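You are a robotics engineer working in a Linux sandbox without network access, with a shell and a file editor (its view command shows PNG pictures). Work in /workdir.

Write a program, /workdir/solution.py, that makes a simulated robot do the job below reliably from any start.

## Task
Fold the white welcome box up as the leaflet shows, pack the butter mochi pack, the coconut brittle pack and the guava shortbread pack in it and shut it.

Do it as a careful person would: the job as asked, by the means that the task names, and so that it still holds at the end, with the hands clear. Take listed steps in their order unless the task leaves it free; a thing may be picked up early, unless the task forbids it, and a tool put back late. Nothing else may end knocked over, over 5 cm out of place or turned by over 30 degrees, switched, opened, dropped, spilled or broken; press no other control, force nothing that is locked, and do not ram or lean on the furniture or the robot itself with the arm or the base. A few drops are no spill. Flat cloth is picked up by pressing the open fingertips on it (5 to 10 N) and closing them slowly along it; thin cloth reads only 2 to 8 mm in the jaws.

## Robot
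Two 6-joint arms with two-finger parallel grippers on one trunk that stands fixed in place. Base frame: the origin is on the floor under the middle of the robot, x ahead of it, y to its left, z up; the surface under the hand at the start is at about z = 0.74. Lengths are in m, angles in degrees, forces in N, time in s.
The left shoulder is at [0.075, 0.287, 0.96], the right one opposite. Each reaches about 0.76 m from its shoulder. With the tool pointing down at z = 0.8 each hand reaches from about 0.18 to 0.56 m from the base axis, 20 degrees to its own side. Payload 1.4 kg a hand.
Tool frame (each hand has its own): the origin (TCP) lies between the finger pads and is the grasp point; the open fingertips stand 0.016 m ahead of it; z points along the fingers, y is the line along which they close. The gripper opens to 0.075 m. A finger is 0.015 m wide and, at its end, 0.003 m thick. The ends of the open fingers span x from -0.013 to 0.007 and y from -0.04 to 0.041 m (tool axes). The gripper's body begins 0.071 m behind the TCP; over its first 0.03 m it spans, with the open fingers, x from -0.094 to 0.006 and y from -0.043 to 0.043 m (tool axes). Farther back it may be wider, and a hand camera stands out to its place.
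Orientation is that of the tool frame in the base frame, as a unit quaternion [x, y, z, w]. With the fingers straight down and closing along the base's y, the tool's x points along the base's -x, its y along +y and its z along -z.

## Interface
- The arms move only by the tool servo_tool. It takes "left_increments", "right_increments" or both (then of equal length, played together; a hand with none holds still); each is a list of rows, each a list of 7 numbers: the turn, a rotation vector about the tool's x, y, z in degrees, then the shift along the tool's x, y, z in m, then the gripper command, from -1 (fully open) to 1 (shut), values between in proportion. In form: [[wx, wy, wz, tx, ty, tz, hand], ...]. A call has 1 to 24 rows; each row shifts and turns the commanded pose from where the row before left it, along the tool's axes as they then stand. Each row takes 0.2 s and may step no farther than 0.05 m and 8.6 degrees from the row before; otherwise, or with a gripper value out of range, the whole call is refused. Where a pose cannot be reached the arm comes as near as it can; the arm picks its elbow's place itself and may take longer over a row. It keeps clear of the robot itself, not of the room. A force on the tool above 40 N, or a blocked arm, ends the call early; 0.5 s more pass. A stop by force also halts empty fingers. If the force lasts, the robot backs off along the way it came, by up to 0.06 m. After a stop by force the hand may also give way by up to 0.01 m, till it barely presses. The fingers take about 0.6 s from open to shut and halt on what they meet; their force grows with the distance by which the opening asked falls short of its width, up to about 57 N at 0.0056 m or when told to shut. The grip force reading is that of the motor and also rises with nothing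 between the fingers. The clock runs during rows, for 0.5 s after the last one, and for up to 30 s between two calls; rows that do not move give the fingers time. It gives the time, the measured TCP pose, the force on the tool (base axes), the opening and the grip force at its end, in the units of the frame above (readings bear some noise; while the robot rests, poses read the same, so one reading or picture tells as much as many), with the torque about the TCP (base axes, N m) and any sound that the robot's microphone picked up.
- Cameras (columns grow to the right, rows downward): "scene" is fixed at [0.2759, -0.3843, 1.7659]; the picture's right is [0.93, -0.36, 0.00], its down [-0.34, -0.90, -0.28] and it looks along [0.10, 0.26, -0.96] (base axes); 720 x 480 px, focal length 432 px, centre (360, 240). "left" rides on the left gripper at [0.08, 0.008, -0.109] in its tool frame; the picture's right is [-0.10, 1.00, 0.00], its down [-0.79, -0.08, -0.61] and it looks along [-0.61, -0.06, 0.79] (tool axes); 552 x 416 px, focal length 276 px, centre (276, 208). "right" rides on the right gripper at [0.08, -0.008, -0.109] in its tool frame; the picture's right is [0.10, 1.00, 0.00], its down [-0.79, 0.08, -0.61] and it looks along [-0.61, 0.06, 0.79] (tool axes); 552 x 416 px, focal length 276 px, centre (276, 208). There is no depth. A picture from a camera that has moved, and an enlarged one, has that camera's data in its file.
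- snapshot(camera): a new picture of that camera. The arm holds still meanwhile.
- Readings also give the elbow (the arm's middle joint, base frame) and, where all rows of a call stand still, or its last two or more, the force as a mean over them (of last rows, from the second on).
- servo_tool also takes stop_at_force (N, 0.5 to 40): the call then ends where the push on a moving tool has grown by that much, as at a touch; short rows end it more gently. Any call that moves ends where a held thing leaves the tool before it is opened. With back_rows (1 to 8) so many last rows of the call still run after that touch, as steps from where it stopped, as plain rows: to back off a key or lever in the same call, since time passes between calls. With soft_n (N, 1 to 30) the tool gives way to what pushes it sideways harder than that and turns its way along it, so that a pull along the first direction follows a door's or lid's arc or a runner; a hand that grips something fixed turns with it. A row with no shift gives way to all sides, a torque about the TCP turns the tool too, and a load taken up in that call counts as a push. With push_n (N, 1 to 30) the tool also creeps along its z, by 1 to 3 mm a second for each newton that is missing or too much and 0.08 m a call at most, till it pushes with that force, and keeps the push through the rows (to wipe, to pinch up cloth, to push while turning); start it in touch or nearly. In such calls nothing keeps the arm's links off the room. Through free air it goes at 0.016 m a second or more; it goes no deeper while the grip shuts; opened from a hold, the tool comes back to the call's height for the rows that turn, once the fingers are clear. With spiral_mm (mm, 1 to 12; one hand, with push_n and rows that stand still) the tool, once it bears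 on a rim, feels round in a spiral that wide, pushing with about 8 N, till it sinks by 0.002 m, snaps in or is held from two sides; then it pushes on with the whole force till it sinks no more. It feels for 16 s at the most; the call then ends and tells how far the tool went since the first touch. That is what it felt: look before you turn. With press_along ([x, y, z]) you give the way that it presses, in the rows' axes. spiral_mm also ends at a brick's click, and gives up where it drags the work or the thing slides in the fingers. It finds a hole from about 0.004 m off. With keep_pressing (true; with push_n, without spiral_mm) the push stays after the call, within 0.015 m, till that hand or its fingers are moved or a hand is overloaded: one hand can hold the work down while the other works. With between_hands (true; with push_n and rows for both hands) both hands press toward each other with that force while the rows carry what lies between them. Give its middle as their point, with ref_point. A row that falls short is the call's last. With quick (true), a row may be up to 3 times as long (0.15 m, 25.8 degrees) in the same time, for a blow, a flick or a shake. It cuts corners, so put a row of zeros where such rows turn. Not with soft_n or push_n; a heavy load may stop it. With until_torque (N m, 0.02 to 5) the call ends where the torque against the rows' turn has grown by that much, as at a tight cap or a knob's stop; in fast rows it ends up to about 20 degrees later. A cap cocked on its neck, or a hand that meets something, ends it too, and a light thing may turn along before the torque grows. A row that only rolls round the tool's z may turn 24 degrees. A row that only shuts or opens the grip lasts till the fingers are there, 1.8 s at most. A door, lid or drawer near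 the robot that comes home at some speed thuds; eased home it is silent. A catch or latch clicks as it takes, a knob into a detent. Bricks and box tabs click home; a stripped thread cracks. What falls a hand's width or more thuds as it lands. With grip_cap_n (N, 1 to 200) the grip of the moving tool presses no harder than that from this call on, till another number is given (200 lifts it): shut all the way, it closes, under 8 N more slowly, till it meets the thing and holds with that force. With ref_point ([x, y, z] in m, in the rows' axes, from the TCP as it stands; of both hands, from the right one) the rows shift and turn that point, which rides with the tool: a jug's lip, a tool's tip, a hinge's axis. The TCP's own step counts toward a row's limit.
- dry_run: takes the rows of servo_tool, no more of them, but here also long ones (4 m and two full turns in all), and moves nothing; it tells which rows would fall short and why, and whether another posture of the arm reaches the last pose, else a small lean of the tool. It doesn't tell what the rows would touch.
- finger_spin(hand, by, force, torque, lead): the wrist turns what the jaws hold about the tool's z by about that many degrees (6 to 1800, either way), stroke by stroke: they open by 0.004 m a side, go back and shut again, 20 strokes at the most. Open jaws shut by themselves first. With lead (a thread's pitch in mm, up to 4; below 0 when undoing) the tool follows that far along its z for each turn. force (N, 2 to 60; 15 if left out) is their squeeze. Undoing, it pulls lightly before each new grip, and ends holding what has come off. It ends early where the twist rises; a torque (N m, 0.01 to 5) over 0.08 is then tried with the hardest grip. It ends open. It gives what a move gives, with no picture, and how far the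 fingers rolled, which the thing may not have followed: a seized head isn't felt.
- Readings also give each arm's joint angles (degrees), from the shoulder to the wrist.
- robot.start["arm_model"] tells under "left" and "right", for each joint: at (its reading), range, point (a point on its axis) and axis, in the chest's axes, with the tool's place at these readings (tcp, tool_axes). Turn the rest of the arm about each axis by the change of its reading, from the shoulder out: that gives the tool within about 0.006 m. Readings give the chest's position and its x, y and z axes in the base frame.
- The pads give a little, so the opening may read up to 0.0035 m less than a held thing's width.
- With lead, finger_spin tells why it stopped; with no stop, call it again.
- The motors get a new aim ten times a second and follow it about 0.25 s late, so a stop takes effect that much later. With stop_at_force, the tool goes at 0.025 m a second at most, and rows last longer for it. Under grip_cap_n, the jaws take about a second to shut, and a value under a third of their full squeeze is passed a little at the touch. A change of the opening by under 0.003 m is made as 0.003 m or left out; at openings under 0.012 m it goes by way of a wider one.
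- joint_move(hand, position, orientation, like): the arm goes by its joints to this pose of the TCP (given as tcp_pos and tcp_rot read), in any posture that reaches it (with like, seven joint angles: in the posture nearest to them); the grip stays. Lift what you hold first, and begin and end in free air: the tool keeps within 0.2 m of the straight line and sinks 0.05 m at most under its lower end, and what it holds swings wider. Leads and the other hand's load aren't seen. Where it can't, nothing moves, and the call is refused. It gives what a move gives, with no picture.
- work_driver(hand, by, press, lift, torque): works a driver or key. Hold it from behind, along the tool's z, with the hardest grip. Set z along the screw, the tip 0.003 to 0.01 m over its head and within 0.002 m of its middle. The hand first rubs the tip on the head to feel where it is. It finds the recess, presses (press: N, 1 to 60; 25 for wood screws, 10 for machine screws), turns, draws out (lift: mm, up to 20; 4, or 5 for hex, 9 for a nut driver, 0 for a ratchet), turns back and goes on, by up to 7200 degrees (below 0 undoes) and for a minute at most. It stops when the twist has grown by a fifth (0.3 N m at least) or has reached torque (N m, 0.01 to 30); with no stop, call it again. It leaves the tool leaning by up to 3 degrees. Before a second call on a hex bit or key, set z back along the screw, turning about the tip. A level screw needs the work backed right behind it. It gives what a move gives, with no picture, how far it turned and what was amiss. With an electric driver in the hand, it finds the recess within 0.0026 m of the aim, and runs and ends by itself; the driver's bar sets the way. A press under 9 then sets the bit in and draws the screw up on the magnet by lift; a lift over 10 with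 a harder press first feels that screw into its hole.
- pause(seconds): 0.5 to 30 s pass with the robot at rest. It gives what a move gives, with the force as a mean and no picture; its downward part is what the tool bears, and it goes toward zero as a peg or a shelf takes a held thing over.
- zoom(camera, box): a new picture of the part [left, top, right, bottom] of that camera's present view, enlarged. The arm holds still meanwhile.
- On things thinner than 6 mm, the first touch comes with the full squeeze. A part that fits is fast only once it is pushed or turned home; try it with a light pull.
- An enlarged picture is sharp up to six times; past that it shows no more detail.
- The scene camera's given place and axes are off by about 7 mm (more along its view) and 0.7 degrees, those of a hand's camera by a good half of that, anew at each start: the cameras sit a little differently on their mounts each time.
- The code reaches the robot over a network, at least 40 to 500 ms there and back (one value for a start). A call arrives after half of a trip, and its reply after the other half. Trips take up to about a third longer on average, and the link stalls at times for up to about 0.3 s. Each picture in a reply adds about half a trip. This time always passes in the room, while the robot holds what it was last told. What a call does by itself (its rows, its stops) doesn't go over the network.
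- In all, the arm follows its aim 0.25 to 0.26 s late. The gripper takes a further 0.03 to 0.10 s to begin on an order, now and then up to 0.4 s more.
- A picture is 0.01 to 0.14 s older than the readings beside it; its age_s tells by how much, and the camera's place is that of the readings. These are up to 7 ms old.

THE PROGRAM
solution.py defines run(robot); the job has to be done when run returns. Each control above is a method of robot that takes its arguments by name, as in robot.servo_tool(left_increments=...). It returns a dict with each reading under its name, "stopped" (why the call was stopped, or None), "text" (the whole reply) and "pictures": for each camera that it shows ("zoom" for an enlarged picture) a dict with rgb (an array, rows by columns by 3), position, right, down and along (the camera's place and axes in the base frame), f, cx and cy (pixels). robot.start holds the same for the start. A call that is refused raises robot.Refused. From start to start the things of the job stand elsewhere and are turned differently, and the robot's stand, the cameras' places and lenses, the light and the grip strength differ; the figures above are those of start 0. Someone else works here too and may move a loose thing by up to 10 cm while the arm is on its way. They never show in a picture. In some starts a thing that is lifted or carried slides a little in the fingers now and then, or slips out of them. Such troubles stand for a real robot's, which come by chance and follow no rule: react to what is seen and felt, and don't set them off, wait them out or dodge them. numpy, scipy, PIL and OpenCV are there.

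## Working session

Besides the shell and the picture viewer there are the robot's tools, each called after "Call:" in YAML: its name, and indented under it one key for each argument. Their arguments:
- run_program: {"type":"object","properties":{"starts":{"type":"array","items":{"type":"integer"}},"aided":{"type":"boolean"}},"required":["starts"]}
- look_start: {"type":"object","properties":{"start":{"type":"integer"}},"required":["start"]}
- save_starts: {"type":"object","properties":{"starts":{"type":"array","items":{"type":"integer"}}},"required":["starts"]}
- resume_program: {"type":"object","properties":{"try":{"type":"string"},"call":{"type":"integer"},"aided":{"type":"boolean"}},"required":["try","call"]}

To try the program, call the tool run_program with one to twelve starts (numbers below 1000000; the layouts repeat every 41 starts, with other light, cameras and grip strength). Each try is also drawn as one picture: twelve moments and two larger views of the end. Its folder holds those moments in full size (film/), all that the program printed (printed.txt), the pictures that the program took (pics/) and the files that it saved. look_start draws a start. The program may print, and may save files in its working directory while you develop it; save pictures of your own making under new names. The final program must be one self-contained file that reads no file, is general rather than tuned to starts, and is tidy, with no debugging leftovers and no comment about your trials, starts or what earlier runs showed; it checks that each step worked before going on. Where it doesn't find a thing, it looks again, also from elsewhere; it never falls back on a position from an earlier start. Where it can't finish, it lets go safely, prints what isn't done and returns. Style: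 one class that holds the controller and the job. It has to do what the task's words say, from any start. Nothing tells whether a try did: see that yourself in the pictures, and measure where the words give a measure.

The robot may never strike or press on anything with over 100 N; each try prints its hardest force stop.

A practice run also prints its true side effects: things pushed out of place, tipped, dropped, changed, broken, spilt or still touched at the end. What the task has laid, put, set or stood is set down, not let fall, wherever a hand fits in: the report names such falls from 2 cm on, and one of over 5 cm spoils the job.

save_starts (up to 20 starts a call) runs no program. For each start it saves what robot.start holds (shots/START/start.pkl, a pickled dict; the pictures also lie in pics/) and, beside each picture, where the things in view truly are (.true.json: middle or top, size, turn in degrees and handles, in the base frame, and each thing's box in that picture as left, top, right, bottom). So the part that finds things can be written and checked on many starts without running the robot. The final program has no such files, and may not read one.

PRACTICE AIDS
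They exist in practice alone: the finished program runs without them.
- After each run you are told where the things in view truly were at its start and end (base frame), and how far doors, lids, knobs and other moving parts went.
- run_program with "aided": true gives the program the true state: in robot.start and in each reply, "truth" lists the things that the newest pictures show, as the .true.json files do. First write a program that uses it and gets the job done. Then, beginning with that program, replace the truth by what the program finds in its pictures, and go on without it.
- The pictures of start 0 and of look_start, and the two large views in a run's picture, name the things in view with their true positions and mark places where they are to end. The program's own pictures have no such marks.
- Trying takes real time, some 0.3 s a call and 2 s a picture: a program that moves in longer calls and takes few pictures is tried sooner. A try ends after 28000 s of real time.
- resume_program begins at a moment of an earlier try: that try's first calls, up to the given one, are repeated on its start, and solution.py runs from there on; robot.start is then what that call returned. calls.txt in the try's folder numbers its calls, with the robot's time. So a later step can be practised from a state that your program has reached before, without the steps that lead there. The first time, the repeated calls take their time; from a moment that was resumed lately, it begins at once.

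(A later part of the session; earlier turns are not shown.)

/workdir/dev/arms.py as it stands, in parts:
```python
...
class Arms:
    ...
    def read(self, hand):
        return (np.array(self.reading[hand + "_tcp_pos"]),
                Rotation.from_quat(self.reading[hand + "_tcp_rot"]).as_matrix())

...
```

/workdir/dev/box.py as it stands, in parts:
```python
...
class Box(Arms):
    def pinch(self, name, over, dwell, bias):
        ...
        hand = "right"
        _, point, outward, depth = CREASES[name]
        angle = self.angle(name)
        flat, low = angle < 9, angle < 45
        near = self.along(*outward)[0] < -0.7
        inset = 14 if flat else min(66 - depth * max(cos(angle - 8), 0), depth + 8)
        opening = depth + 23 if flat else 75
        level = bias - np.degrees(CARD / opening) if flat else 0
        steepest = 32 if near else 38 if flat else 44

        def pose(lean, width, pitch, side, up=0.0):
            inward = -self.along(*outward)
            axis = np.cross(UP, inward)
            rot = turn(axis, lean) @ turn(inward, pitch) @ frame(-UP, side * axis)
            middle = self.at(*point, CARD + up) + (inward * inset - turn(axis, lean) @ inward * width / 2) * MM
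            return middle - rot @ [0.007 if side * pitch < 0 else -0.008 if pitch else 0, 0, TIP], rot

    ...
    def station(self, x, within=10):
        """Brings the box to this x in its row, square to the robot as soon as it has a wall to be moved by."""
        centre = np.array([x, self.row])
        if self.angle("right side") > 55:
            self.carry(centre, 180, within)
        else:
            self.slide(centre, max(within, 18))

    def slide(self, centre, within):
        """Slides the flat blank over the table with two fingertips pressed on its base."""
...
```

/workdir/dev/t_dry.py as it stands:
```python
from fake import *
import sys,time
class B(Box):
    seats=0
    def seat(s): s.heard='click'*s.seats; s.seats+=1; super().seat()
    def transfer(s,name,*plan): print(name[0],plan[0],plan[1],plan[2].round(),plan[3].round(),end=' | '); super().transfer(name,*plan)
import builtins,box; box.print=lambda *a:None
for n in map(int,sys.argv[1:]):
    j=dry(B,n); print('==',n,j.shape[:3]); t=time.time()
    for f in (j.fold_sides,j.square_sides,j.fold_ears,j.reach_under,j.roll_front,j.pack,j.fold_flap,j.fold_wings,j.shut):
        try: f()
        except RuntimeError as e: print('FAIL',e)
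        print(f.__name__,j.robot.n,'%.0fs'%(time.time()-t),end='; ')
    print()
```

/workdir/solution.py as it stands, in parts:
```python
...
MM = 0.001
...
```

```bash
cd /workdir/dev; cat arms.py
```

```text
from eyes import *

# What may be amiss in an arm, as mean and spread: the joints' zeros (degrees), their sag (degrees per N m),
# and the shift (mm) and turn (degrees) of its camera on the mount.
FLAW_MEAN = np.r_[np.zeros(6), 0, 0.05, 0.12, 0.2, 0.6, 0, np.zeros(6)]
FLAW_SPREAD = np.r_[[1.5] * 6, 0.01, 0.03, 0.06, 0.2, 0.3, 0.01, [3] * 3, [0.35] * 3]
STRETCHED = 26                   # with the elbow straighter than this, the force readings go wild
LEVEL = (0, 0)
TILTS = [LEVEL, (3, 0), (1.5, 2.6), (-1.5, 2.6), (-3, 0), (-1.5, -2.6), (1.5, -2.6)]   # of a camera not yet calibrated
FLAT = np.r_[10, 10, 4, [0.01] * len(CREASES)]


class Arms:
    def __init__(self, robot):
        self.robot = robot
        self.reading = robot.start
        chest = np.array(robot.start["chest position"])
        self.arms, self.flaws, self.mounts = {}, {}, {}
        for hand in HANDS:
            model = robot.start["arm_model"][hand]
            axes = np.array(model["axis"])[JOINTS]
            self.arms[hand] = dict(
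                at=np.radians(np.array(model["at"])[JOINTS]),
                range=np.radians(np.array(model["range"])[JOINTS]),
                point=np.array(model["point"])[JOINTS] + chest,
                axis=axes / np.linalg.norm(axes, axis=1)[:, None],
                tcp=np.array(model["tcp"]) + chest,
                rot=Rotation.from_matrix(np.array(model["tool_axes"]).T).as_matrix())
            self.flaws[hand] = FLAW_MEAN.copy()
            view, (p, rot) = make_view(robot.start["pictures"][hand], True), self.read(hand)
            self.mounts[hand] = rot.T @ (view["eye"] - p / MM), rot.T @ view["rot"]
        self.sent = {hand: self.read(hand) for hand in HANDS}
        self.command = {hand: self.pose(hand) for hand in HANDS}
        self.opening = {hand: 75.0 for hand in HANDS}
        self.shape = np.r_[450.0, -150.0, 180.0, np.zeros(len(CREASES))]
        self.heard = ""
        self.depth = 0.605
        self.inboard = 0.42
        self.places = {}
        self.row = 0.0
        self.holder = None

    # ---------------------------------------------------------------- the arms

    def read(self, hand):
        return (np.array(self.reading[hand + "_tcp_pos"]),
                Rotation.from_quat(self.reading[hand + "_tcp_rot"]).as_matrix())

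    def pose(self, hand):
        """Where the tool truly is."""
        (p, rot), (shift, twist) = self.read(hand), self.error(hand, self.joints(hand))
        return p + shift, twist @ rot

    def joints(self, hand):
        return np.radians(np.array(self.reading[hand + "_joint angles"])[JOINTS])

    def width(self, hand):
        return self.reading[hand + "_grip_width"] / MM

    def force(self, hand):
        return np.array(self.reading[hand + "_force"])

    def shoulder(self, hand):
        return self.arms[hand]["point"][0] * [1, 1, 0]

    def forward(self, hand, q):
        """Place and orientation of the tool, and a point on each joint's axis with that axis."""
        arm = self.arms[hand]
        rot, shift, points, axes = np.eye(3), np.zeros(3), [], []
        for point, axis, angle in zip(arm["point"], arm["axis"], q - arm["at"]):
            points.append(rot @ point + shift)
            axes.append(rot @ axis)
            rot = rot @ cv2.Rodrigues(axis * angle)[0]
            shift = points[-1] - rot @ point
        return rot @ arm["tcp"] + shift, rot @ arm["rot"], np.array(points), np.array(axes)

    def error(self, hand, q, flaws=None):
        """The shift and the turn from where the tool is read to where it is, at these joint angles."""
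        flaws = self.flaws[hand] if flaws is None else flaws
        p, rot, points, axes = self.forward(hand, q)
        masses = [(1, 1.0, (points[1] + points[2]) / 2), (2, 1.3, 0.7 * points[2] + 0.3 * points[3]),
                  (3, 0.4, points[3]), (4, 0.4, points[4]), (5, 0.8, p - 0.1 * rot[:, 2])]
        torque = sum(9.8 * mass * np.sum(np.cross(UP, at - points) * axes, 1) * (np.arange(6) <= joint)
                     for joint, mass, at in masses)
        true, true_rot, _, _ = self.forward(hand, q + np.radians(flaws[:6] + flaws[6:12] * torque))
        return true - p, true_rot @ rot.T

    def inverse(self, hand, p, rot, q=None):
        """Joint angles for a pose, and how far inside their ranges they are (below 0: out of reach)."""
        arm = self.arms[hand]
        low, high = arm["range"].T
        offset = np.radians(self.flaws[hand][:6])
        if q is None:
            out = p - 0.2 * rot[:, 2] - self.shoulder(hand)
            q = np.r_[np.arctan2(out[1], out[0]), np.radians([30, 100, 60, 90, 0])]
            q[0] *= np.sign(arm["axis"][0, 2])
            _, now_rot, _, axes = self.forward(hand, q)
            twist = now_rot.T @ rot
            q[5] = np.arctan2(twist[1, 0] - twist[0, 1], twist[0, 0] + twist[1, 1]) * (axes[5] @ now_rot[:, 2])
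        for _ in range(30):
            now, now_rot, points, axes = self.forward(hand, q + offset)
            error = np.r_[p - now, 0.2 * np.radians(spin_of(rot @ now_rot.T))]
            if np.linalg.norm(error) < 1e-4:
                spare = np.degrees(np.minimum(q - low, high - q).min())
                return q, min(spare, np.degrees(q[2]) - STRETCHED, (self.depth - points[4, 0]) / MM / 2)
            jacobian = np.vstack([np.cross(axes, now - points).T, 0.2 * axes.T])
            step = jacobian.T @ np.linalg.solve(jacobian @ jacobian.T + 1e-4 * np.eye(6), error)
            q = np.clip(q + step * min(1, 0.4 / np.abs(step).max()), low, high)
        return q, -STRETCHED - np.linalg.norm(error) / MM

    def room(self, hand, poses):
        """The least margin of the joints along these poses, in degrees."""
        q, least = None, 180
        for pose in poses:
            q, margin = self.inverse(hand, pose[0], pose[1], q)
            least = min(least, margin)
        return least

    def within_reach(self, hand, p, rot, seed=None):
        """The place nearest to p, toward the shoulder, that the tool can take, with its joint angles."""
        back = unit((self.shoulder(hand) - p) * [1, 1, 0])
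        for nearer in np.arange(0, 0.12, 0.012):
            q, margin = self.inverse(hand, p + back * nearer, rot, seed)
            if margin > 3:
                return p + back * nearer, q
        return p, self.inverse(hand, p, rot, seed)[0]

    def eased(self, hand, tip, rot, margin=8, most=64):
        """This orientation, pointed away from the shoulder as far as the arm needs to bring the fingertips there."""
        axis, best = np.cross(tip - self.shoulder(hand), UP), (-np.inf, rot)
        for more in range(0, most, 4):
            tilted = turn(axis, more) @ rot
            spare = self.inverse(hand, tip - tilted[:, 2] * TIP, tilted)[1]
            if spare > best[0]:
                best = spare + 1, tilted
            if spare > margin:
                break
        return best[1]

    def bearing(self, hand, p, rot, force, at=None):
        """The command that makes the soft arm push with this force while the tool is at (p, rot)."""
        q, _ = self.inverse(hand, p, rot, self.joints(hand))
        now, now_rot, points, axes = self.forward(hand, q)
        at = p + rot[:, 2] * TIP if at is None else at
        torque = np.cross(axes, at + now - p - points) @ force
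        bent, bent_rot, _, _ = self.forward(hand, q + torque * (1 / STIFFNESS + np.radians(self.flaws[hand][6:12])))
        return p + bent - now, bent_rot @ now_rot.T @ rot

    def rows(self, hand, way, step, sweep, count):
        """The rows that take the tool through these true poses, each with the opening to have on the way there."""
        p0, rot0 = self.sent[hand]
        q, rows = self.joints(hand), []
        for p, rot, *opening in way:
            self.command[hand] = p, rot
            if opening:
                self.opening[hand] = float(np.clip(opening[0], 0, 75))
            q, _ = self.inverse(hand, p, rot, q)
            shift, twist = self.error(hand, q)
            p, rot = p - shift, twist.T @ rot
            angles = spin_of(rot0.T @ rot)
            n = int(max(count, np.ceil(np.linalg.norm(p - p0) / step), np.ceil(np.linalg.norm(angles) / sweep)))
            for i in range(n):
                here = rot0 @ spin(angles * i / n)
                rows.append([float(v) for v in (*angles / n, *here.T @ (p - p0) / n, 1 - self.opening[hand] / 37.5)])
            p0, rot0 = p, rot
        self.sent[hand] = p0, rot0
        return rows

    def move(self, hand, way, step=0.03, sweep=7.0, count=1, **options):
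        """Runs a hand through a list of (place, orientation[, opening]); False if it fell short."""
        rows = self.rows(hand, way, step, sweep, count)
        for first in range(0, len(rows), 24):
            self.reading = self.robot.servo_tool(**{hand + "_increments": rows[first:first + 24]}, **options)
            self.heard += "".join(line for line in self.reading["text"].splitlines() if "heard" in line)
            if self.reading["stopped"] or hand + " hand out of reach" in self.reading["text"]:
                self.regain(hand)
                return False
        return True

    def regain(self, stopped):
        """A call that ends early leaves the hands commanded to where they are: one that held the box presses again."""
        for hand in HANDS:
            if hand == stopped or self.force(hand)[2] < 14:
                self.sent[hand], self.command[hand] = self.read(hand), self.pose(hand)
                if hand == self.holder != stopped:
                    self.bear_down(hand)

    def bear_down(self, hand):
        """Holds the box down with a hand that touches it."""
        self.holder = None
        p, rot = self.pose(hand)[0], self.command[hand][1]
        self.move(hand, [self.bearing(hand, p + UP * 2 * MM, rot, -23 * UP)], count=3)
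        self.holder = hand

    def shift(self, hand, by, **options):
        p, rot = self.command[hand]
        return self.move(hand, [(p + by, rot)], **options)

    def jaws(self, hand, opening, **options):
        return self.move(hand, [(*self.command[hand], opening)], **options)

    def wait(self, seconds):
        self.reading = self.robot.pause(seconds=seconds)

    def follow(self, hand, way, tries=1, limit=14, sink=3, most=np.inf):
        """Goes through the poses one by one and makes up for the soft arm's lag; False if it is borne up too hard."""
        lag = self.command[hand][0] - self.pose(hand)[0]
        for p, rot, *opening in way:
            for _ in range(tries):
                lag = np.clip(lag / MM, [-limit, -limit, -sink], [limit, limit, 12]) * MM
                for _ in range(3):
                    self.move(hand, [(p + lag, rot, *opening)], step=0.012)
                    if "left the tool" not in self.reading["text"]:
                        break
                miss = p - self.pose(hand)[0]
                lag += 0.9 * miss
                if np.linalg.norm(miss) < 1.5 * MM:
                    break
            self.trace(None, miss, hand)
            if self.force(hand)[2] > most:
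                return False
        return True

    def raised(self, hand, p, rot, height):
        """The pose over this one with the fingertips at that height or more, and its joint angles."""
        tip = p + rot[:, 2] * TIP
        tip[2] = max(tip[2], height)
        rot = self.eased(hand, tip, rot, 7, 32)
        p, q = self.within_reach(hand, tip - rot[:, 2] * TIP, rot)
        return p, rot, q

    def travel(self, hand, p, rot, opening, height=0.845):
        """Goes up to a free height, across with the wrist turning the way it can, and down to the pose."""
        for _ in range(3):
            p0, rot0 = self.pose(hand)
            self.sent[hand] = self.sent[hand] if np.linalg.norm(self.command[hand][0] - p0) < 0.03 else self.read(hand)
            start, start_rot, q0 = self.raised(hand, p0, rot0, height)
            end, end_rot, q1 = self.raised(hand, p, rot, height)
            n = int(max(1, np.ceil(np.degrees(np.abs(q1 - q0).max()) / 12)))
            way = [(start, start_rot)]
            for s in np.arange(1, n) / n:
                between = self.raised(hand, start + s * (end - start), self.forward(hand, q0 + s * (q1 - q0))[1], 0)
                way.append((*between[:2], opening))
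            way.append((end, end_rot, opening))
            shares = np.minimum(np.array([26, 14, 6, 0]) * MM / (np.linalg.norm(end - p) + 1e-6), 1)
            way += [(p + s * (end - p), rot @ spin(s * spin_of(rot.T @ end_rot))) for s in shares]
            if self.move(hand, way, step=0.035, sweep=8, grip_cap_n=200):
                return True
        return False

    def touch(self, hand, depth=28, step=1.2):
        """Lowers the hand till it bears on something, harder than the joints' friction reads on the way down."""
        borne = np.clip(self.force(hand)[2] + 6, 8, 18)
        felt = [self.force(hand)[2]]  # dev
        for _ in range(int(depth / step)):
            self.shift(hand, -UP * step * MM)
            felt.append(self.force(hand)[2])  # dev
            if self.force(hand)[2] > borne:
                self.note("T" + ",".join("%.0f" % f for f in felt))
                return
        self.note("T" + ",".join("%.0f" % f for f in felt))
        raise RuntimeError("the %s hand found nothing under it" % hand)

    def lift(self, hand, by=60):
        """Takes the load off a pressing hand where it stands, then raises it."""
        p, rot = self.pose(hand)
        self.holder = None if hand == self.holder else self.holder
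        top, _ = self.within_reach(hand, p + UP * by * MM, rot, self.joints(hand))
        self.move(hand, [(p + UP * 2 * MM, rot), (p + UP * 8 * MM, rot), (top, rot)], count=2)

    def park(self, hand, height=0.845):
        side = 1 if hand == "left" else -1
        self.travel(hand, np.array([0.25, side * 0.42, 0.97]), frame(-UP, np.array([-1.0, -side * 0.5, 0])), 75, height)

    # ---------------------------------------------------------------- the box's frame

    def axes(self):
        return turn(UP, self.shape[2])

    def at(self, x, y, z=0.0):
        """A point of the box's frame (mm) in the base frame."""
        return UP * TABLE + (np.r_[self.shape[:2], 0] + self.axes() @ [x, y, z]) * MM

    def along(self, x, y, z=0.0):
        return self.axes() @ unit([x, y, z])

    def angle(self, name):
        return self.shape[2 + PANELS.index(name)]

    def bent(self, angles):
        """The present shape with these creases at other angles."""
        shape = self.shape.copy()
        for name, angle in angles.items():
            shape[2 + PANELS.index(name)] = angle
        return shape

    def panel(self, name, angle=None):
        """A panel's crease point and its unit vectors: to the free edge, along the crease, out of its inner face."""
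        _, point, outward, _ = CREASES[name]
        rot, shift = (part[PANELS.index(name)] for part in layout(self.bent({} if angle is None else {name: angle})))
        out = rot @ [*outward, 0]
        return (rot @ [*point, CARD / 2] + shift) * MM, out, np.cross(out, rot[:, 2]), rot[:, 2]

    # ---------------------------------------------------------------- seeing

    def camera(self, hand, tool, q, flaws):
        """Place (mm) and axes of a hand's camera, and the true TCP, from the tool's pose as it is read."""
        shift, twist = self.error(hand, q, flaws)
        p, rot = (tool[0] + shift) / MM, twist @ tool[1]
        eye, axes = self.mounts[hand]
        return dict(eye=p + rot @ (eye + flaws[12:15]), rot=rot @ spin(flaws[15:]) @ axes, pivot=p)

    def view(self, hand):
        view = make_view(self.robot.snapshot(camera=hand)["pictures"][hand], True)
        eye, axes = self.mounts[hand]
        rot = view["rot"] @ axes.T
        view.update(hand=hand, tool=((view["eye"] - rot @ eye) * MM, rot), q=self.joints(hand),
                    spread=[0.3, 0.3, 1.2, 0.3, 0.3, 0.2])
        return {**view, **self.camera(hand, view["tool"], view["q"], self.flaws[hand])}

    def overview(self, middle, size):
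        """The scene camera's enlarged view of the table around this point, this far to each side."""
        whole = make_view(self.robot.start["pictures"]["scene"], False)
        corners = pixels(whole, np.array([middle / MM + [x * size[0], y * size[1], 0] for x in (-1, 1) for y in (-1, 1)]))
        frame_size = np.array(whole["blind"].shape[::-1])
        half = frame_size * min(0.5, np.max(np.ptp(corners, axis=0) / frame_size) / 2)
        centre = np.clip((corners.max(0) + corners.min(0)) / 2, half, frame_size - half)
        reply = self.robot.zoom(camera="scene", box=[int(v) for v in (*centre - half, *centre + half)])
        view = make_view(reply["pictures"]["zoom"], False)
        return {**view, "pivot": view["eye"], "spread": [0.1, 0.1, 8, 0.01, 0.01, 0.01]}

    def locate(self, view, tries, spread, panels=None, enough=0.62):
        """The shape that fits a view best, the view put right, and the share of the box's rims that it bears out.

        Each try is a tilt of the camera and a search (reach, swing, gap); they end once the share is enough."""
        best = -np.inf, self.shape.copy(), view, 0
        for tilt, *area in tries:
            tilted = displaced(view, np.r_[0, 0, 0, tilt, 0])
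            for shape in search(tilted, self.shape, *area, panels) if area else [self.shape]:
                shape, seen, _ = refine(tilted, shape, spread, panels=panels)
                good, total = agreement(seen, shape, panels)
                if good - 0.4 * total > best[0]:
                    best = good - 0.4 * total, shape, seen, good / (total + 8)
            if best[3] > enough:
                break
        return best[1:]

    def find_blank(self):
        """Place and turn of the flat box, from the scene camera or else from the right hand's."""
        area = (160, 240), 54, 8
        view = self.overview(np.array([0.45, -0.2, TABLE]), (280, 480))
        shape, _, share = self.locate(view, [(LEVEL, *area)], FLAT)
        self.note("blank", shape[:3], share)
        for y in (-0.2, -0.33, -0.07):
            if share < 0.66:
                self.hover("right", np.array([0.32, y, 1.0]), frame(-UP, np.array([-1.0, 0, 0])), 75)
                view = {**self.view("right"), "spread": [0.3, 0.3, 8, 2.5, 2.5, 0.3]}
                shape, _, share = self.locate(view, [(tilt, *area) for tilt in TILTS], FLAT, enough=0.8)
                self.note("blank", shape[:3], share)
                self.park("right")
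        if share < 0.66:
            raise RuntimeError("the flat box is not to be seen")
        return shape[:3]

    def get_bearings(self):
        """Finds the flat box and calibrates the arms on it; anew if it was moved meanwhile."""
        for hand in HANDS:
            self.park(hand)
        place = self.find_blank()
        for _ in range(3):
            self.shape[:3] = before = place
            self.depth = max(0.605, place[0] * MM + 0.12)
            self.inboard = np.clip(place[0] * MM + 0.03, 0.42, 0.495)
            done = self.calibrate()
            place = self.find_blank()
            if done and np.linalg.norm(place - before) < 10:
                return
        raise RuntimeError("the hands' cameras cannot make out the box")

    def fit(self, view, loose):
        """The box's shape in a view, the view put right and the share of rims borne out, leaving out loose creases."""
        creases, panels = np.where(self.shape[3:] > 5, 2.5, 1), ~carried(loose)
        if self.holder:
            found = self.locate(view, [(LEVEL,)], np.r_[2, 2, 0.7, creases], panels)
            if found[2] > 0.5:
                return found
        return self.locate(view, [(LEVEL,), (LEVEL, 30, 10, 5), (LEVEL, 128, 36, 8)], np.r_[10, 10, 4, creases], panels)

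    def glance(self, hand, *loose, least=0.58):
        """Takes the box's shape from the hand's picture if that shows it plainly, and gives the picture."""
        shape, seen, share = self.fit(self.view(hand), loose)
        if share > least:
            self.shape = shape
            return seen

    def look(self, hand, *loose):
        """Finds the box in the hand's picture, if need be from higher up and from other sides."""
        seen, side = self.glance(hand, *loose), 1 if hand == "right" else -1
        height = max(0.94, self.pose(hand)[0][2] - TIP)
        for x, y, roll, least in ((0, 100, 0, 0.55), (60, 100, 50, 0.5), (0, 100 if self.holder else 0, -40, 0.45)):
            if not seen:
                rot = frame(-UP, turn(UP, side * roll) @ [-1, 0, 0])
                self.hover(hand, self.at(x, side * y), rot, self.opening[hand], height)
                seen = self.glance(hand, *loose, least=least)
        if not seen:
            raise RuntimeError("the box is not to be made out")
        return seen

    def measure(self, hand, spots, ranges, height=215, lean=0):
        """Looks down from over these spots (x, y, roll) and finds the angles of creases, each within its range.

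        One view alone is misled by a panel that it sees square on or edge-on."""
        sights, index = [], [2 + PANELS.index(name) for name in ranges]
        for x, y, roll in spots:
            rot = turn(self.along(1, 0), lean) @ frame(-UP, self.along(cos(roll), sin(roll)))
            self.hover(hand, self.at(x, y, height), rot, 75, TABLE + (105 if height < 250 else 250) * MM)
            sights.append((self.look(hand, *ranges), self.shape.copy()))

        def merit(angles):
            merits = []
            for seen, shape in sights:
                shape[index] = angles
                good, total = agreement(seen, shape, carried(ranges))
                merits.append((good - 0.4 * total) * min(1, 0.2 + max(breadth(seen, shape, name) for name in ranges) / 14))
            return sum(merits)

        self.shape[index] = max(itertools.product(*(range(*limits) for limits in ranges.values())), key=merit)

    def hover(self, hand, p, rot, opening, height=0.845):
        self.travel(hand, *self.raised(hand, p, rot, height)[:2], opening, height)

    def approach(self, hand, target, opening, height=0.845):
        """Goes over the pose that target() gives, looks at the box from there, and goes down to where it then is."""
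        for _ in range(0 if self.holder else 4):
            p, rot = target()[:2]
            self.hover(hand, p, rot, opening, height)
            self.look(hand)
            if np.linalg.norm(target()[0] - p) < 20 * MM:
                break
        p, rot = target()[:2]
        heights = [up * MM for up in (55, 45, 30, 15, 0) if not up or self.room(hand, [(p + UP * up * MM, rot)]) > 4]
        self.travel(hand, p + UP * heights[0], rot, opening, height)
        self.follow(hand, [(p + UP * up, rot) for up in heights[1:]])

    def calibrate(self):
        """Looks at the flat blank with both hands from several postures, and finds what is amiss in the arms."""
        sights, tips = [], {}
        self.flaws = {hand: FLAW_MEAN.copy() for hand in HANDS}
        stations = {"right": [(40, 0, 110, 0, 0, 90), (0, -40, 60, 0, 0, 45), (60, -40, 170, -35, -20, 45),
                              (120, 200, 110, -35, 0, 45), (120, 40, 60, 0, 25, -45), (0, -40, 60, 20, 0, -45),
                              (60, -60, 110, -30, -15, -90), (120, 160, 60, -15, 25, -90)],
                    "left": [(60, -60, 110, 10, 10, 0), (120, -20, 110, -15, -15, 0), (170, -60, 60, 45, 25, 45),
                             (0, -40, 60, 45, -20, 45), (-40, -80, 60, -15, 25, 45), (170, -200, 170, -20, 25, 0),
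                             (0, -200, 110, 45, 0, -90), (120, -40, 150, -15, 25, -90)]}
        for hand, spots in stations.items():
            lights = []
            for x, y, z, lean, pitch, roll in spots:
                upright = frame(-UP, turn(UP, roll) @ [-1, 0, 0])
                rot = self.eased(hand, self.at(x, y, z), spin([-lean, -pitch, 0]) @ upright)
                if self.inverse(hand, self.at(x, y, z), rot)[1] < 3:
                    continue
                self.travel(hand, self.at(x, y, z) - rot[:, 2] * TIP, rot, 75)
                view = self.view(hand)
                lights.append(view["light"])
                view["spread"] = [0.3, 0.3, 8, 2.5, 2.5, 0.3]
                shape, seen, _ = self.locate(view, [(tilt, 54, 9, 6) for tilt in TILTS], FLAT, enough=0.8)
                shape, seen, information = refine({**seen, "spread": [8, 8, 8, 3, 3, 3]}, shape, FLAT * 1e-4)
                good, total = agreement(seen, shape)
                self.note(hand, "%.2f %.2f %d" % (0, good / max(total, 1), total), shape[:3] - self.shape[:3])
                if good > 0.8 * total > 50:
                    scatter = np.linalg.inv(information[-6:, -6:]) + np.diag([0.5] * 3 + [0.1] * 3) ** 2
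                    sights.append((seen, shape, np.linalg.inv(np.linalg.cholesky(scatter))))
                    tips[hand] = {**view, "light": np.percentile(lights, 70, axis=0)}
                    self.adjust(sights, tips if len(lights) > 2 else {})
            self.park(hand)
            if sum(seen["hand"] == hand for seen, _, _ in sights) < 3:
                return False
        return True

    def adjust(self, sights, tips):
        """Fits the arms' flaws and the blank's pose to where the cameras saw themselves and the fingertips."""
        corners = np.array([[5.5, -39.5, TIP / MM], [5.5, 39.5, TIP / MM]])

        def tip_pixels(hand, flaws):
            eye, axes = self.mounts[hand]
            return pixels({**tips[hand], "eye": eye + flaws[12:15], "rot": spin(flaws[15:]) @ axes}, corners)

        seen_tips = {hand: [fingertip(tips[hand]["light"], near) for near in tip_pixels(hand, FLAW_MEAN)] for hand in tips}

        def misfits(x):
            flaws = dict(zip(HANDS, x[3:].reshape(2, -1)))
            parts = [(x[:3] - self.shape[:3]) / [30, 30, 3]] + [(f - FLAW_MEAN) / FLAW_SPREAD for f in flaws.values()]
            parts += [np.ravel(tip_pixels(hand, flaws[hand]) - seen_tips[hand]) for hand in tips]
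            for seen, shape, whiten in sights:
                camera = self.camera(seen["hand"], seen["tool"], seen["q"], flaws[seen["hand"]])
                rot = turn(UP, shape[2] - x[2])
                eye = rot @ (camera["eye"] - [*x[:2], 0]) + [*shape[:2], 0]
                twist = rot @ camera["rot"] @ seen["rot"].T
                parts.append(whiten @ np.r_[eye + twist @ (seen["pivot"] - seen["eye"]) - seen["pivot"], spin_of(twist)])
            return np.concatenate(parts)

        fit = least_squares(misfits, np.r_[self.shape[:3], np.ravel([self.flaws[hand] for hand in HANDS])],
                            loss="soft_l1", f_scale=2, max_nfev=12)
        self.shape[:3] = fit.x[:3]
        self.flaws = dict(zip(HANDS, fit.x[3:].reshape(2, -1)))
        self.command = {hand: self.pose(hand) for hand in HANDS}
        self.fitted = fit

    def note(self, *words):
        pass

    def trace(self, name, miss, hand="right"):
        pass
```

```bash
cd /workdir/dev; cat t_near.py; python t_near.py 2>&1 | tail -30; cat runner.py; cat stub_main.py; cat build.py; cat t_desk.py; ls ../runs | tail -20
```

```text
from fake import *
np.set_printoptions(precision=0,suppress=True,linewidth=200)
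j=dry(Box,12); print(np.degrees(j.arms['right']['range']).T)
for name,rows in(('right side',(-240,-150,-70)),('right lid wing',(-130,-80,-20))):
  _,point,outward,depth=CREASES[name]
  for row in rows:
    for x in (430,450,470,490,510):
        j.shape[:3]=x,row,180; o=[]
        for lean in (16,20,24,28,32):
            best=-99
            for pitch in (0,8,-8):
              for side in (1,-1):
                inward=-j.along(*outward); axis=np.cross(UP,inward)
                rot=turn(axis,lean)@turn(inward,pitch)@frame(-UP,side*axis)
                mid=j.at(*point,CARD)+(inward*14-turn(axis,lean)@inward*depth/2)*MM
                best=max(best,j.inverse('right',mid-rot@[0,0,TIP],rot)[1])
            o.append(best)
        print(name,row,x,np.array(o),end=' | ')
    print()
[[-148.  -88.    2.  -88.    2. -118.]
 [ 173.  118.  175.   88.  178.  118.]]
right side -240 430 [41. 36. 31. 26. 21.] | right side -240 450 [39. 33. 29. 23. 17.] | right side -240 470 [36. 30. 26. 20. 13.] | right side -240 490 [33. 28. 22. 16.  9.] | right side -240 510 [30. 25. 18. 11.  4.] | 
right side -150 430 [41. 35. 30. 24. 18.] | right side -150 450 [38. 32. 26. 20. 18.] | right side -150 470 [35. 29. 22. 18. 14.] | right side -150 490 [31. 25. 18. 16. 10.] | right side -150 510 [28. 21. 18. 12.  4.] | 
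right side -70 430 [38. 32. 26. 20. 13.] | right side -70 450 [34. 28. 22. 15.  8.] | right side -70 470 [31. 24. 17. 10.  9.] | right side -70 490 [27. 20. 12.  9.  7.] | right side -70 510 [22. 14.  8.  9.  1.] | 
right lid wing -130 430 [40. 35. 30. 25. 20.] | right lid wing -130 450 [38. 32. 28. 22. 16.] | right lid wing -130 470 [35. 30. 24. 18. 12.] | right lid wing -130 490 [32. 27. 21. 14.  7.] | right lid wing -130 510 [30. 23. 16.  9.  2.] | 
right lid wing -80 430 [40. 35. 29. 24. 18.] | right lid wing -80 450 [38. 32. 26. 20. 15.] | right lid wing -80 470 [35. 29. 23. 17. 10.] | right lid wing -80 490 [32. 25. 19. 12.  6.] | right lid wing -80 510 [28. 22. 15.  8.  0.] | 
right lid wing -20 430 [40. 35. 30. 25. 20.] | right lid wing -20 450 [38. 32. 28. 22. 16.] | right lid wing -20 470 [35. 30. 24. 18. 12.] | right lid wing -20 490 [32. 27. 21. 14.  7.] | right lid wing -20 510 [30. 23. 16.  9.  2.] | 
from eyes import CREASES, PANELS, HANDS, wrap
import sys, pickle, glob, os, numpy as np
np.set_printoptions(precision=1,suppress=True,linewidth=200)
class Proxy:
    def __init__(s,r): s._r=r; s.n=0; s.start=r.start; s.Refused=r.Refused; s.truth={}; s.eat(r.start); s.last=''
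    def eat(s,rep):
        for t in rep.get('truth',[]): s.truth[t['name'].replace('white welcome box','').strip() or 'box']=t
        if 't' in rep: s.t=rep['t']
    def __getattr__(s,k):
        f=getattr(s._r,k)
        def g(**kw):
            s.n+=1; rep=f(**kw); s.eat(rep)
            for pic in rep.get('pictures',{}).values(): s.picture=np.array(pic['rgb'],'u1')
            ex=[l for l in rep.get('text','').split('\n') if k in ('servo_tool','pause') and not l.startswith(tuple(h+x for h in ('left','right') for x in ('_',' joints allow'))+('t:','chest','stops so'))]
            for l in ex:
                l=l.replace('hand out of reach, approached as far as the arm can','').replace('(1 is at the shoulder)','').replace('; the commanded pose is now the measured one','').replace('(the readings are from after the stop)','')
                if 'hardest press' in l: continue
                if l[-50:-30]!=s.last or 'stopped' in l or len(l)<60: print(' >>%d'%s.n,l[:100])
                s.last=l[-50:-30]
            return rep
        return g
def short(n): return ''.join(w[0] for w in n.split())
class Dev:
    verbose=True
    def note(s,*w):
        if isinstance(w[0],str) and w[0] in HANDS: print(w[1][5:9],end=' ')
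        else: print('  ',*w,end='; ')
    def true(s,n): return s.robot.truth.get(n,{}).get('now',0.0)
    def trace(s,name,miss,hand='right'):
        if name is None:
            f=sys._getframe(2); c=f.f_code.co_name
            name=f.f_locals['name'] if c in('bend_over','fold_ear') else 'wall top' if c in('reach_under','roll') else 'descent' if c=='transfer' else 'lid' if c in('raise_lid','swing_lid','tuck','press_lid') else None
        if not s.verbose or name is None: return
        if name=='descent': print('%.0f'%(1000*np.linalg.norm(miss[:2])),end='/'); return
        names={'wall top':('front wall','wall top','inner wall','right side','left side','right front ear','left front ear'),'lid':('back wall','lid','lid flap')}.get(name,(name,)+((CREASES[name][0],) if 'ear' in name else ()))
        a=','.join('%.0f'%s.true(n) for n in names)
        if miss is None: print('| rest',a,s.drift())
        elif isinstance(miss,np.ndarray): print('%s d%.0f F%.0f%s;'%(a,1000*np.linalg.norm(miss),s.force(hand)[2],s.drift()),end=' ')
        else: print('%d:%s/w%.0f/F%.0f%s'%(miss,a,s.width(hand),s.force(hand)[2],s.drift()),end=' ')
    def truepose(s):
        T=s.robot.truth; return np.r_[np.array(T['box']['centre'][:2])*1000,T['box']['yaw']%360]
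    def drift(s):
        b=s.robot.truth['box']; now=np.r_[np.array(b['centre'][:2])*1000,b['yaw']%360]; d=now-getattr(s,'seen',now)
        if np.abs(d).max()<2 and hasattr(s,'seen'): return ''
        s.seen=now; return '<%d,%d,%d>'%tuple(d.round())
    def state(s,tag=''):
        T=s.robot.truth; b=T['box']; s.drift()
        print(tag,'[%d] t%.0f'%(s.robot.n,s.robot.t),b['centre'][:2],b['yaw'],'tilt %d'%b['tilt'] if b['tilt'] else '',' '.join('%s=%.0f'%(short(n),t['now']) for n,t in sorted(T.items()) if abs(t.get('now',0))>1.5))
    cheat=False
    def trueshape(s):
        sh=s.shape.copy(); sh[:3]=s.truepose()
        for k,n in enumerate(CREASES):
            if n in s.robot.truth: sh[3+k]=s.true(n)
        return sh
    def fit(s,view,loose):
        prior=s.shape.copy(); out=super().fit(view,loose); shape,_,share=out
        if 'box' not in s.robot.truth: true=None; print('  look %.2f'%share,shape.round(),end=';')
        else:
            if s.peek or loose: s.robot.snapshot(camera='scene')
            true=s.trueshape(); d=shape-true; d[2]=wrap(d[2]); print(s.drift(),end='')
            print(' L%s%.0f(%.0f,%.0f,%.0f)'%(view.get('hand','s')[0],100*share,*d[:3]),*['%s=%.0f%+.0f'%(short(n),true[3+k],d[3+k]) for k,n in enumerate(CREASES) if abs(d[3+k])>7 and n not in loose],end=';')
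        pickle.dump(dict(views=[{k:v for k,v in view.items() if k not in('light','blue','blind','rgb')}],prior=prior,loose=loose,true=true,found=shape.copy()),open('look%04d.pkl'%s.robot.n,'wb'))
        return out
    peek=False
    def measure(s,hand,spots,ranges,*a):
        super().measure(hand,spots,ranges,*a)
        print(' M',*['%s=%.0f%+.0f'%(short(n),s.true(n),s.angle(n)-s.true(n)) for n in ranges],end=';')
    def spot_packs(s,view):
        seen=super().spot_packs(view)
        pickle.dump(dict(views=[{k:v for k,v in view.items() if k not in('light','blue','blind','rgb')}|{'raw':s.robot.picture}],truth={n:t for n,t in s.robot.truth.items() if 'pack' in n},seen=seen),open('pack%04d.pkl'%s.robot.n,'wb'))
        for n in seen:
            t=s.robot.truth.get(n); p=s.places[n]
            print(' P%s(%d,%d,%d)'%(n[0],*p[:2],p[2]%180)+('e(%d,%d,%d)'%(*(p[:2]-np.array(t['centre'][:2])*1000),(p[2]-t.get('yaw',0))%180-90) if t else ''),end='')
        return seen
    def view(s,hand):
        v=super().view(hand); v['raw']=s.robot.picture; return v
    def save(s,step):
        d={k:v for k,v in s.__dict__.items() if k!='robot'}; d['_n']=s.robot.n; d['_step']=step; d['_truth']=s.robot.truth
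        pickle.dump(d,open('/workdir/ckpt/t%.1f_%s.pkl'%(s.robot.t,key(s.reading)),'wb'))
    def load(s):
        st=s.robot.start; ds=[pickle.load(open(f,'rb')) for f in sorted(glob.glob('/workdir/ckpt/t*.pkl'),key=os.path.getmtime)[::-1] if abs(float(f.split('/t')[-1].split('_')[0])-st['t'])<0.35]
        d=min(ds,key=lambda d:round(sum(np.abs(np.subtract(d['reading'][k],st[k])).sum() for k in ('right_tcp_pos','left_tcp_pos','chest position')),3))
        s.robot.n=d.pop('_n'); step=d.pop('_step'); s.robot.truth={**d.pop('_truth'),**s.robot.truth}; s.__dict__.update(d)
        for a in s.arms.values(): a['range'][2,0]=np.radians(2)
        return step
def key(r): return '%d'%np.random.default_rng().integers(1e6)
def drive(cls,robot,until=None,first=None):
    import traceback
    out=sys.stdout; sys.stdout=open('log.txt','w',buffering=1); p=Proxy(robot); j=None; done=[]
    try:
        if robot.start['t']>0:
            j=cls.__new__(cls); j.robot=p; k=j.load(); names=[f.__name__ for f in j.steps()]
            k=names.index(first) if first else names.index(k)+1
        else: j=cls(p); k=0
        for f in j.steps()[k:]:
            f(); j.reading=p.pause(seconds=0.5); j.save(f.__name__); j.state('\n== '+f.__name__); done.append('%s@%d'%(f.__name__,p.n))
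            if f.__name__==until: break
    except RuntimeError as e: print('FAIL',e); done.append('FAIL %s'%e)
    except Exception: done.append(traceback.format_exc()[-500:]); print(done[-1])
    sys.stdout=out; print(*done)
    if 'box' in p.truth: j.state()
    return j
import sys; sys.path.insert(0,'/workdir/dev')
from box import *; from runner import *
class J(Dev,Box):
    def steps(s): return [s.get_bearings,s.fold_sides,s.square_sides,s.fold_ears,s.reach_under,s.roll_front,s.pack,s.fold_flap,s.fold_wings,s.shut]
def run(robot):
    j=drive(J,robot)
import re,ast
eyes,arms,box=(open('/workdir/dev/%s.py'%n).read() for n in ('eyes','arms','box'))
a_top,a_cls=arms.split('class Arms:\n'); b_top,b_cls=box.split('class Box(Arms):\n')
a_top=a_top.replace('from eyes import *\n\n',''); b_top=b_top.replace('from arms import *\n\n\n','')
a_cls=a_cls[:a_cls.index('    def note(self')]
head,rest=eyes.split('\n\n\n# -------------------------------------------------------------------- geometry',1)
src=(head+'\n\n'+a_top.rstrip()+'\n\n\n# -------------------------------------------------------------------- geometry'+rest.rstrip()
     +'\n\n\n# -------------------------------------------------------------------- the gripper\n\n'+b_top
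     +'class BoxPacker:\n    """The controller for both arms, and the job. Places in the box\'s frame and openings are in mm, all else in m."""\n\n'
     +a_cls+'    # ---------------------------------------------------------------- folding\n\n'+b_cls.rstrip()
     +'\n\n\ndef run(robot):\n    BoxPacker(robot).work()\n')
src='\n'.join(l for l in src.split('\n') if not re.match(r'\s*(self\.(note|trace|state)\(|print\(\)|self\.fitted)',l) and not l.endswith('# dev'))
ast.parse(src); open('/workdir/dev/final.py','w').write(src); print(len(src.split('\n')),'lines; long:',[i+1 for i,l in enumerate(src.split('\n')) if len(l)>125])
from dbg import *
import sys
ims=[]
for r in sys.argv[1:]:
    p=loadpic('/workdir/runs/%s/pics/000_scene.png'%r); v=make_view(p,False)
    xs,ys=np.arange(760,120,-2.),np.arange(400,-700,-2.)
    P=np.stack(np.broadcast_arrays(xs[:,None],ys[None],740.),-1); at=pixels(v,P)
    im=sample(np.ascontiguousarray(p['rgb'][...,::-1]),at).copy()
    for x in (200,250,300,350):
        for y0 in range(0,im.shape[1],40): cv2.line(im,(y0,int((760-x)/2)),(y0+6,int((760-x)/2)),(0,255,0),1)
        cv2.putText(im,str(x),(2,int((760-x)/2)),0,0.4,(0,255,255),1)
    cv2.putText(im,r,(4,14),0,0.5,(0,255,255),1); ims.append(im[:,25:525])
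cv2.imwrite('/workdir/pics/t.png',np.vstack([np.hstack(ims[i:i+3]) for i in range(0,len(ims),3)]))
110_start22
110_start23
110_start24
110_start25
110_start26
110_start27
110_start28
110_start29
110_start30
110_start48
111_start31
111_start32
111_start33
111_start34
111_start35
111_start36
111_start37
111_start38
111_start39
111_start40
```

```bash
cd /workdir/dev; sed -n 1,110p eyes.py; python t_desk.py 2>&1 | tail -45
```

```text
"""Fold the welcome box, pack the three packs in it and shut it."""
import itertools

import cv2
import numpy as np
from scipy.optimize import least_squares
from scipy.spatial.transform import Rotation

HANDS = ("left", "right")
UP = np.array([0.0, 0.0, 1.0])
MM = 0.001
TABLE = 0.74
CARD = 3.0                       # thickness of the card, mm
TIP = 0.016                      # the fingertips stand this far ahead of the TCP
JOINTS = [0, 1, 3, 4, 5, 6]      # the readings that belong to real joints
STIFFNESS = np.array([350.0, 400.0, 300.0, 20.0, 22.0, 20.0])   # N m per radian

# Creases of the blank in its own frame (mm; y from the front wall to the lid):
# parent panel, a point on the crease, direction to the free edge, depth of the panel.
CREASES = {
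    "right side": ("base", (86.5, 0), (1, 0), 47.5),
    "left side": ("base", (-86.5, 0), (-1, 0), 47.5),
    "right front ear": ("right side", (110, -88.3), (0, -1), 60),
    "left front ear": ("left side", (-110, -88.3), (0, -1), 60),
    "right back ear": ("right side", (110, 88.3), (0, 1), 55),
    "left back ear": ("left side", (-110, 88.3), (0, 1), 55),
    "front wall": ("base", (0, -91.5), (0, -1), 48.2),
    "wall top": ("front wall", (0, -139.7), (0, -1), 6.7),
    "inner wall": ("wall top", (0, -146.4), (0, -1), 46),
    "back wall": ("base", (0, 91.5), (0, 1), 48.1),
    "lid": ("back wall", (0, 139.6), (0, 1), 172.7),
    "right lid wing": ("lid", (82.2, 225), (1, 0), 39.4),
    "left lid wing": ("lid", (-82.2, 225), (-1, 0), 39.4),
    "lid flap": ("lid", (0, 312.3), (0, 1), 39.4),
}
PANELS = ["base", *CREASES]

# Corners of the panels and of the slots on the blank's right half; the left half mirrors them.
CORNERS = {
    "base": [(86.5, -91.5), (86.5, 91.5)],
    "side": [(86.5, -88.3), (134, -88.3), (134, 88.3), (86.5, 88.3)],
    "front ear": [(89.5, -88.3), (89.5, -148.2), (122, -148.2), (131.8, -128.5), (131.8, -88.3)],
    "back ear": [(89.5, 88.3), (131.8, 88.3), (131.8, 123.5), (122, 143.2), (89.5, 143.2)],
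    "front wall": [(86.5, -139.7), (86.5, -91.5)],
    "wall top": [(83.7, -146.4), (83.7, -139.7)],
    "inner wall": [(30.5, -192.5), (30.5, -195.5), (64.5, -195.5), (64.5, -192.5), (80.7, -192.5), (83.7, -146.4)],
    "back wall": [(86.5, 91.5), (86.5, 139.6)],
    "lid": [(82.2, 139.6), (82.2, 312.3)],
    "lid wing": [(82.2, 145.5), (90.5, 148), (99.5, 155.2), (109.5, 167.7), (121.6, 190), (121.6, 290), (82.2, 305)],
    "lid flap": [(77, 312.3), (65.7, 351.8)],
    "slot": [(28.8, -87.7), (28.8, -82.7), (65.8, -82.7), (65.8, -87.7)],
}

# The packs: size (mm), tint (logarithm of red and of blue over green) and the share of that tint which still counts.
PACKS = {
    "butter mochi pack": ((44, 115, 22), (0.15, -0.66), 0.5),
    "coconut brittle pack": ((40, 115, 18), (-0.45, 0.05), 0.3),
    "guava shortbread pack": ((42, 115, 20), (0.43, 0.15), 0.5),
}


# -------------------------------------------------------------------- geometry

def unit(v):
    return np.asarray(v, float) / np.linalg.norm(v)


def spin(vector):
    """The rotation for a rotation vector in degrees."""
    return cv2.Rodrigues(np.radians(np.asarray(vector, float)))[0]


def spin_of(rot):
    return np.degrees(Rotation.from_matrix(rot).as_rotvec())


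def turn(axis, degrees):
    return spin(unit(axis) * degrees)


def frame(z, x):
    """The orientation with this z axis and its x axis as near to x as can be."""
    z = unit(z)
    x = unit(x - z * (z @ x))
    return np.stack([x, np.cross(z, x), z], 1)


def sin(degrees):
    return np.sin(np.radians(degrees))


def cos(degrees):
    return np.cos(np.radians(degrees))


def wrap(degrees):
    return (degrees + 180) % 360 - 180


def outline(name):
    side, _, rest = name.partition(" ")
    if side in HANDS:
        corners = np.array(CORNERS[rest], float)
        return corners if side == "right" else corners[::-1] * [-1, 1]
    half = np.array(CORNERS[name], float)
    return np.vstack([half, half[::-1] * [-1, 1]])


def chain(name):
    """The creases between the base and this panel."""
Traceback (most recent call last):
  File "/workdir/dev/t_desk.py", line 13, in <module>
    cv2.imwrite('/workdir/pics/t.png',np.vstack([np.hstack(ims[i:i+3]) for i in range(0,len(ims),3)]))
                                      ~~~~~~~~~^^^^^^^^^^^^^^^^^^^^^^^^^^^^^^^^^^^^^^^^^^^^^^^^^^^^^^
ValueError: need at least one array to concatenate
```

```bash
cd /workdir/dev; python - <<'E'
import re
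b=open('box.py').read()
b=b.replace("steepest = 32 if near else 38 if flat else 44","steepest = np.interp(self.shape[0], (480, 510), (32, 26)) if near else 38 if flat else 44")
b=b.replace("self.slide(centre, max(within, 18))","self.slide(centre, max(within, 13))")
open('box.py','w').write(b)
a=open('arms.py').read()
a=a.replace("place[0] * MM + 0.03, 0.42, 0.495)","place[0] * MM + 0.03, 0.42, 0.49)")
open('arms.py','w').write(a)
E
for n in 12 7; do timeout 500 python t_dry.py $n 2>&1 | tail -3 | cut -c1-300; done; cp stub_main.py ../solution.py
```

```text
== 12 [ 466. -237.  180.]
fold_sides 193 4s; square_sides 253 5s; fold_ears 332 8s; reach_under 353 8s; roll_front 480 11s; b right [0, 0, 0] [315.  -6. 237.] [ 425. -212.  180.] | c left [12, 0, 0] [523.  90. 172.] [380. -97. 180.] | c right [0, 0, 0] [380. -97. 180.] [ 425. -263.  180.] | g right [20, 0, 0] [493.   6. 184.
== 7 [ 433. -182.  203.]
fold_sides 208 5s; square_sides 280 6s; fold_ears 360 7s; reach_under 381 8s; roll_front 508 9s; b left [0, 0, 0] [389. 157. 175.] [380. -32. 180.] | b right [0, 0, 0] [380. -32. 180.] [ 425. -147.  180.] | c left [12, 0, 0] [534. 199. 175.] [430. -32. 180.] | c right [0, 0, 0] [430. -32. 180.] [ 42
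```

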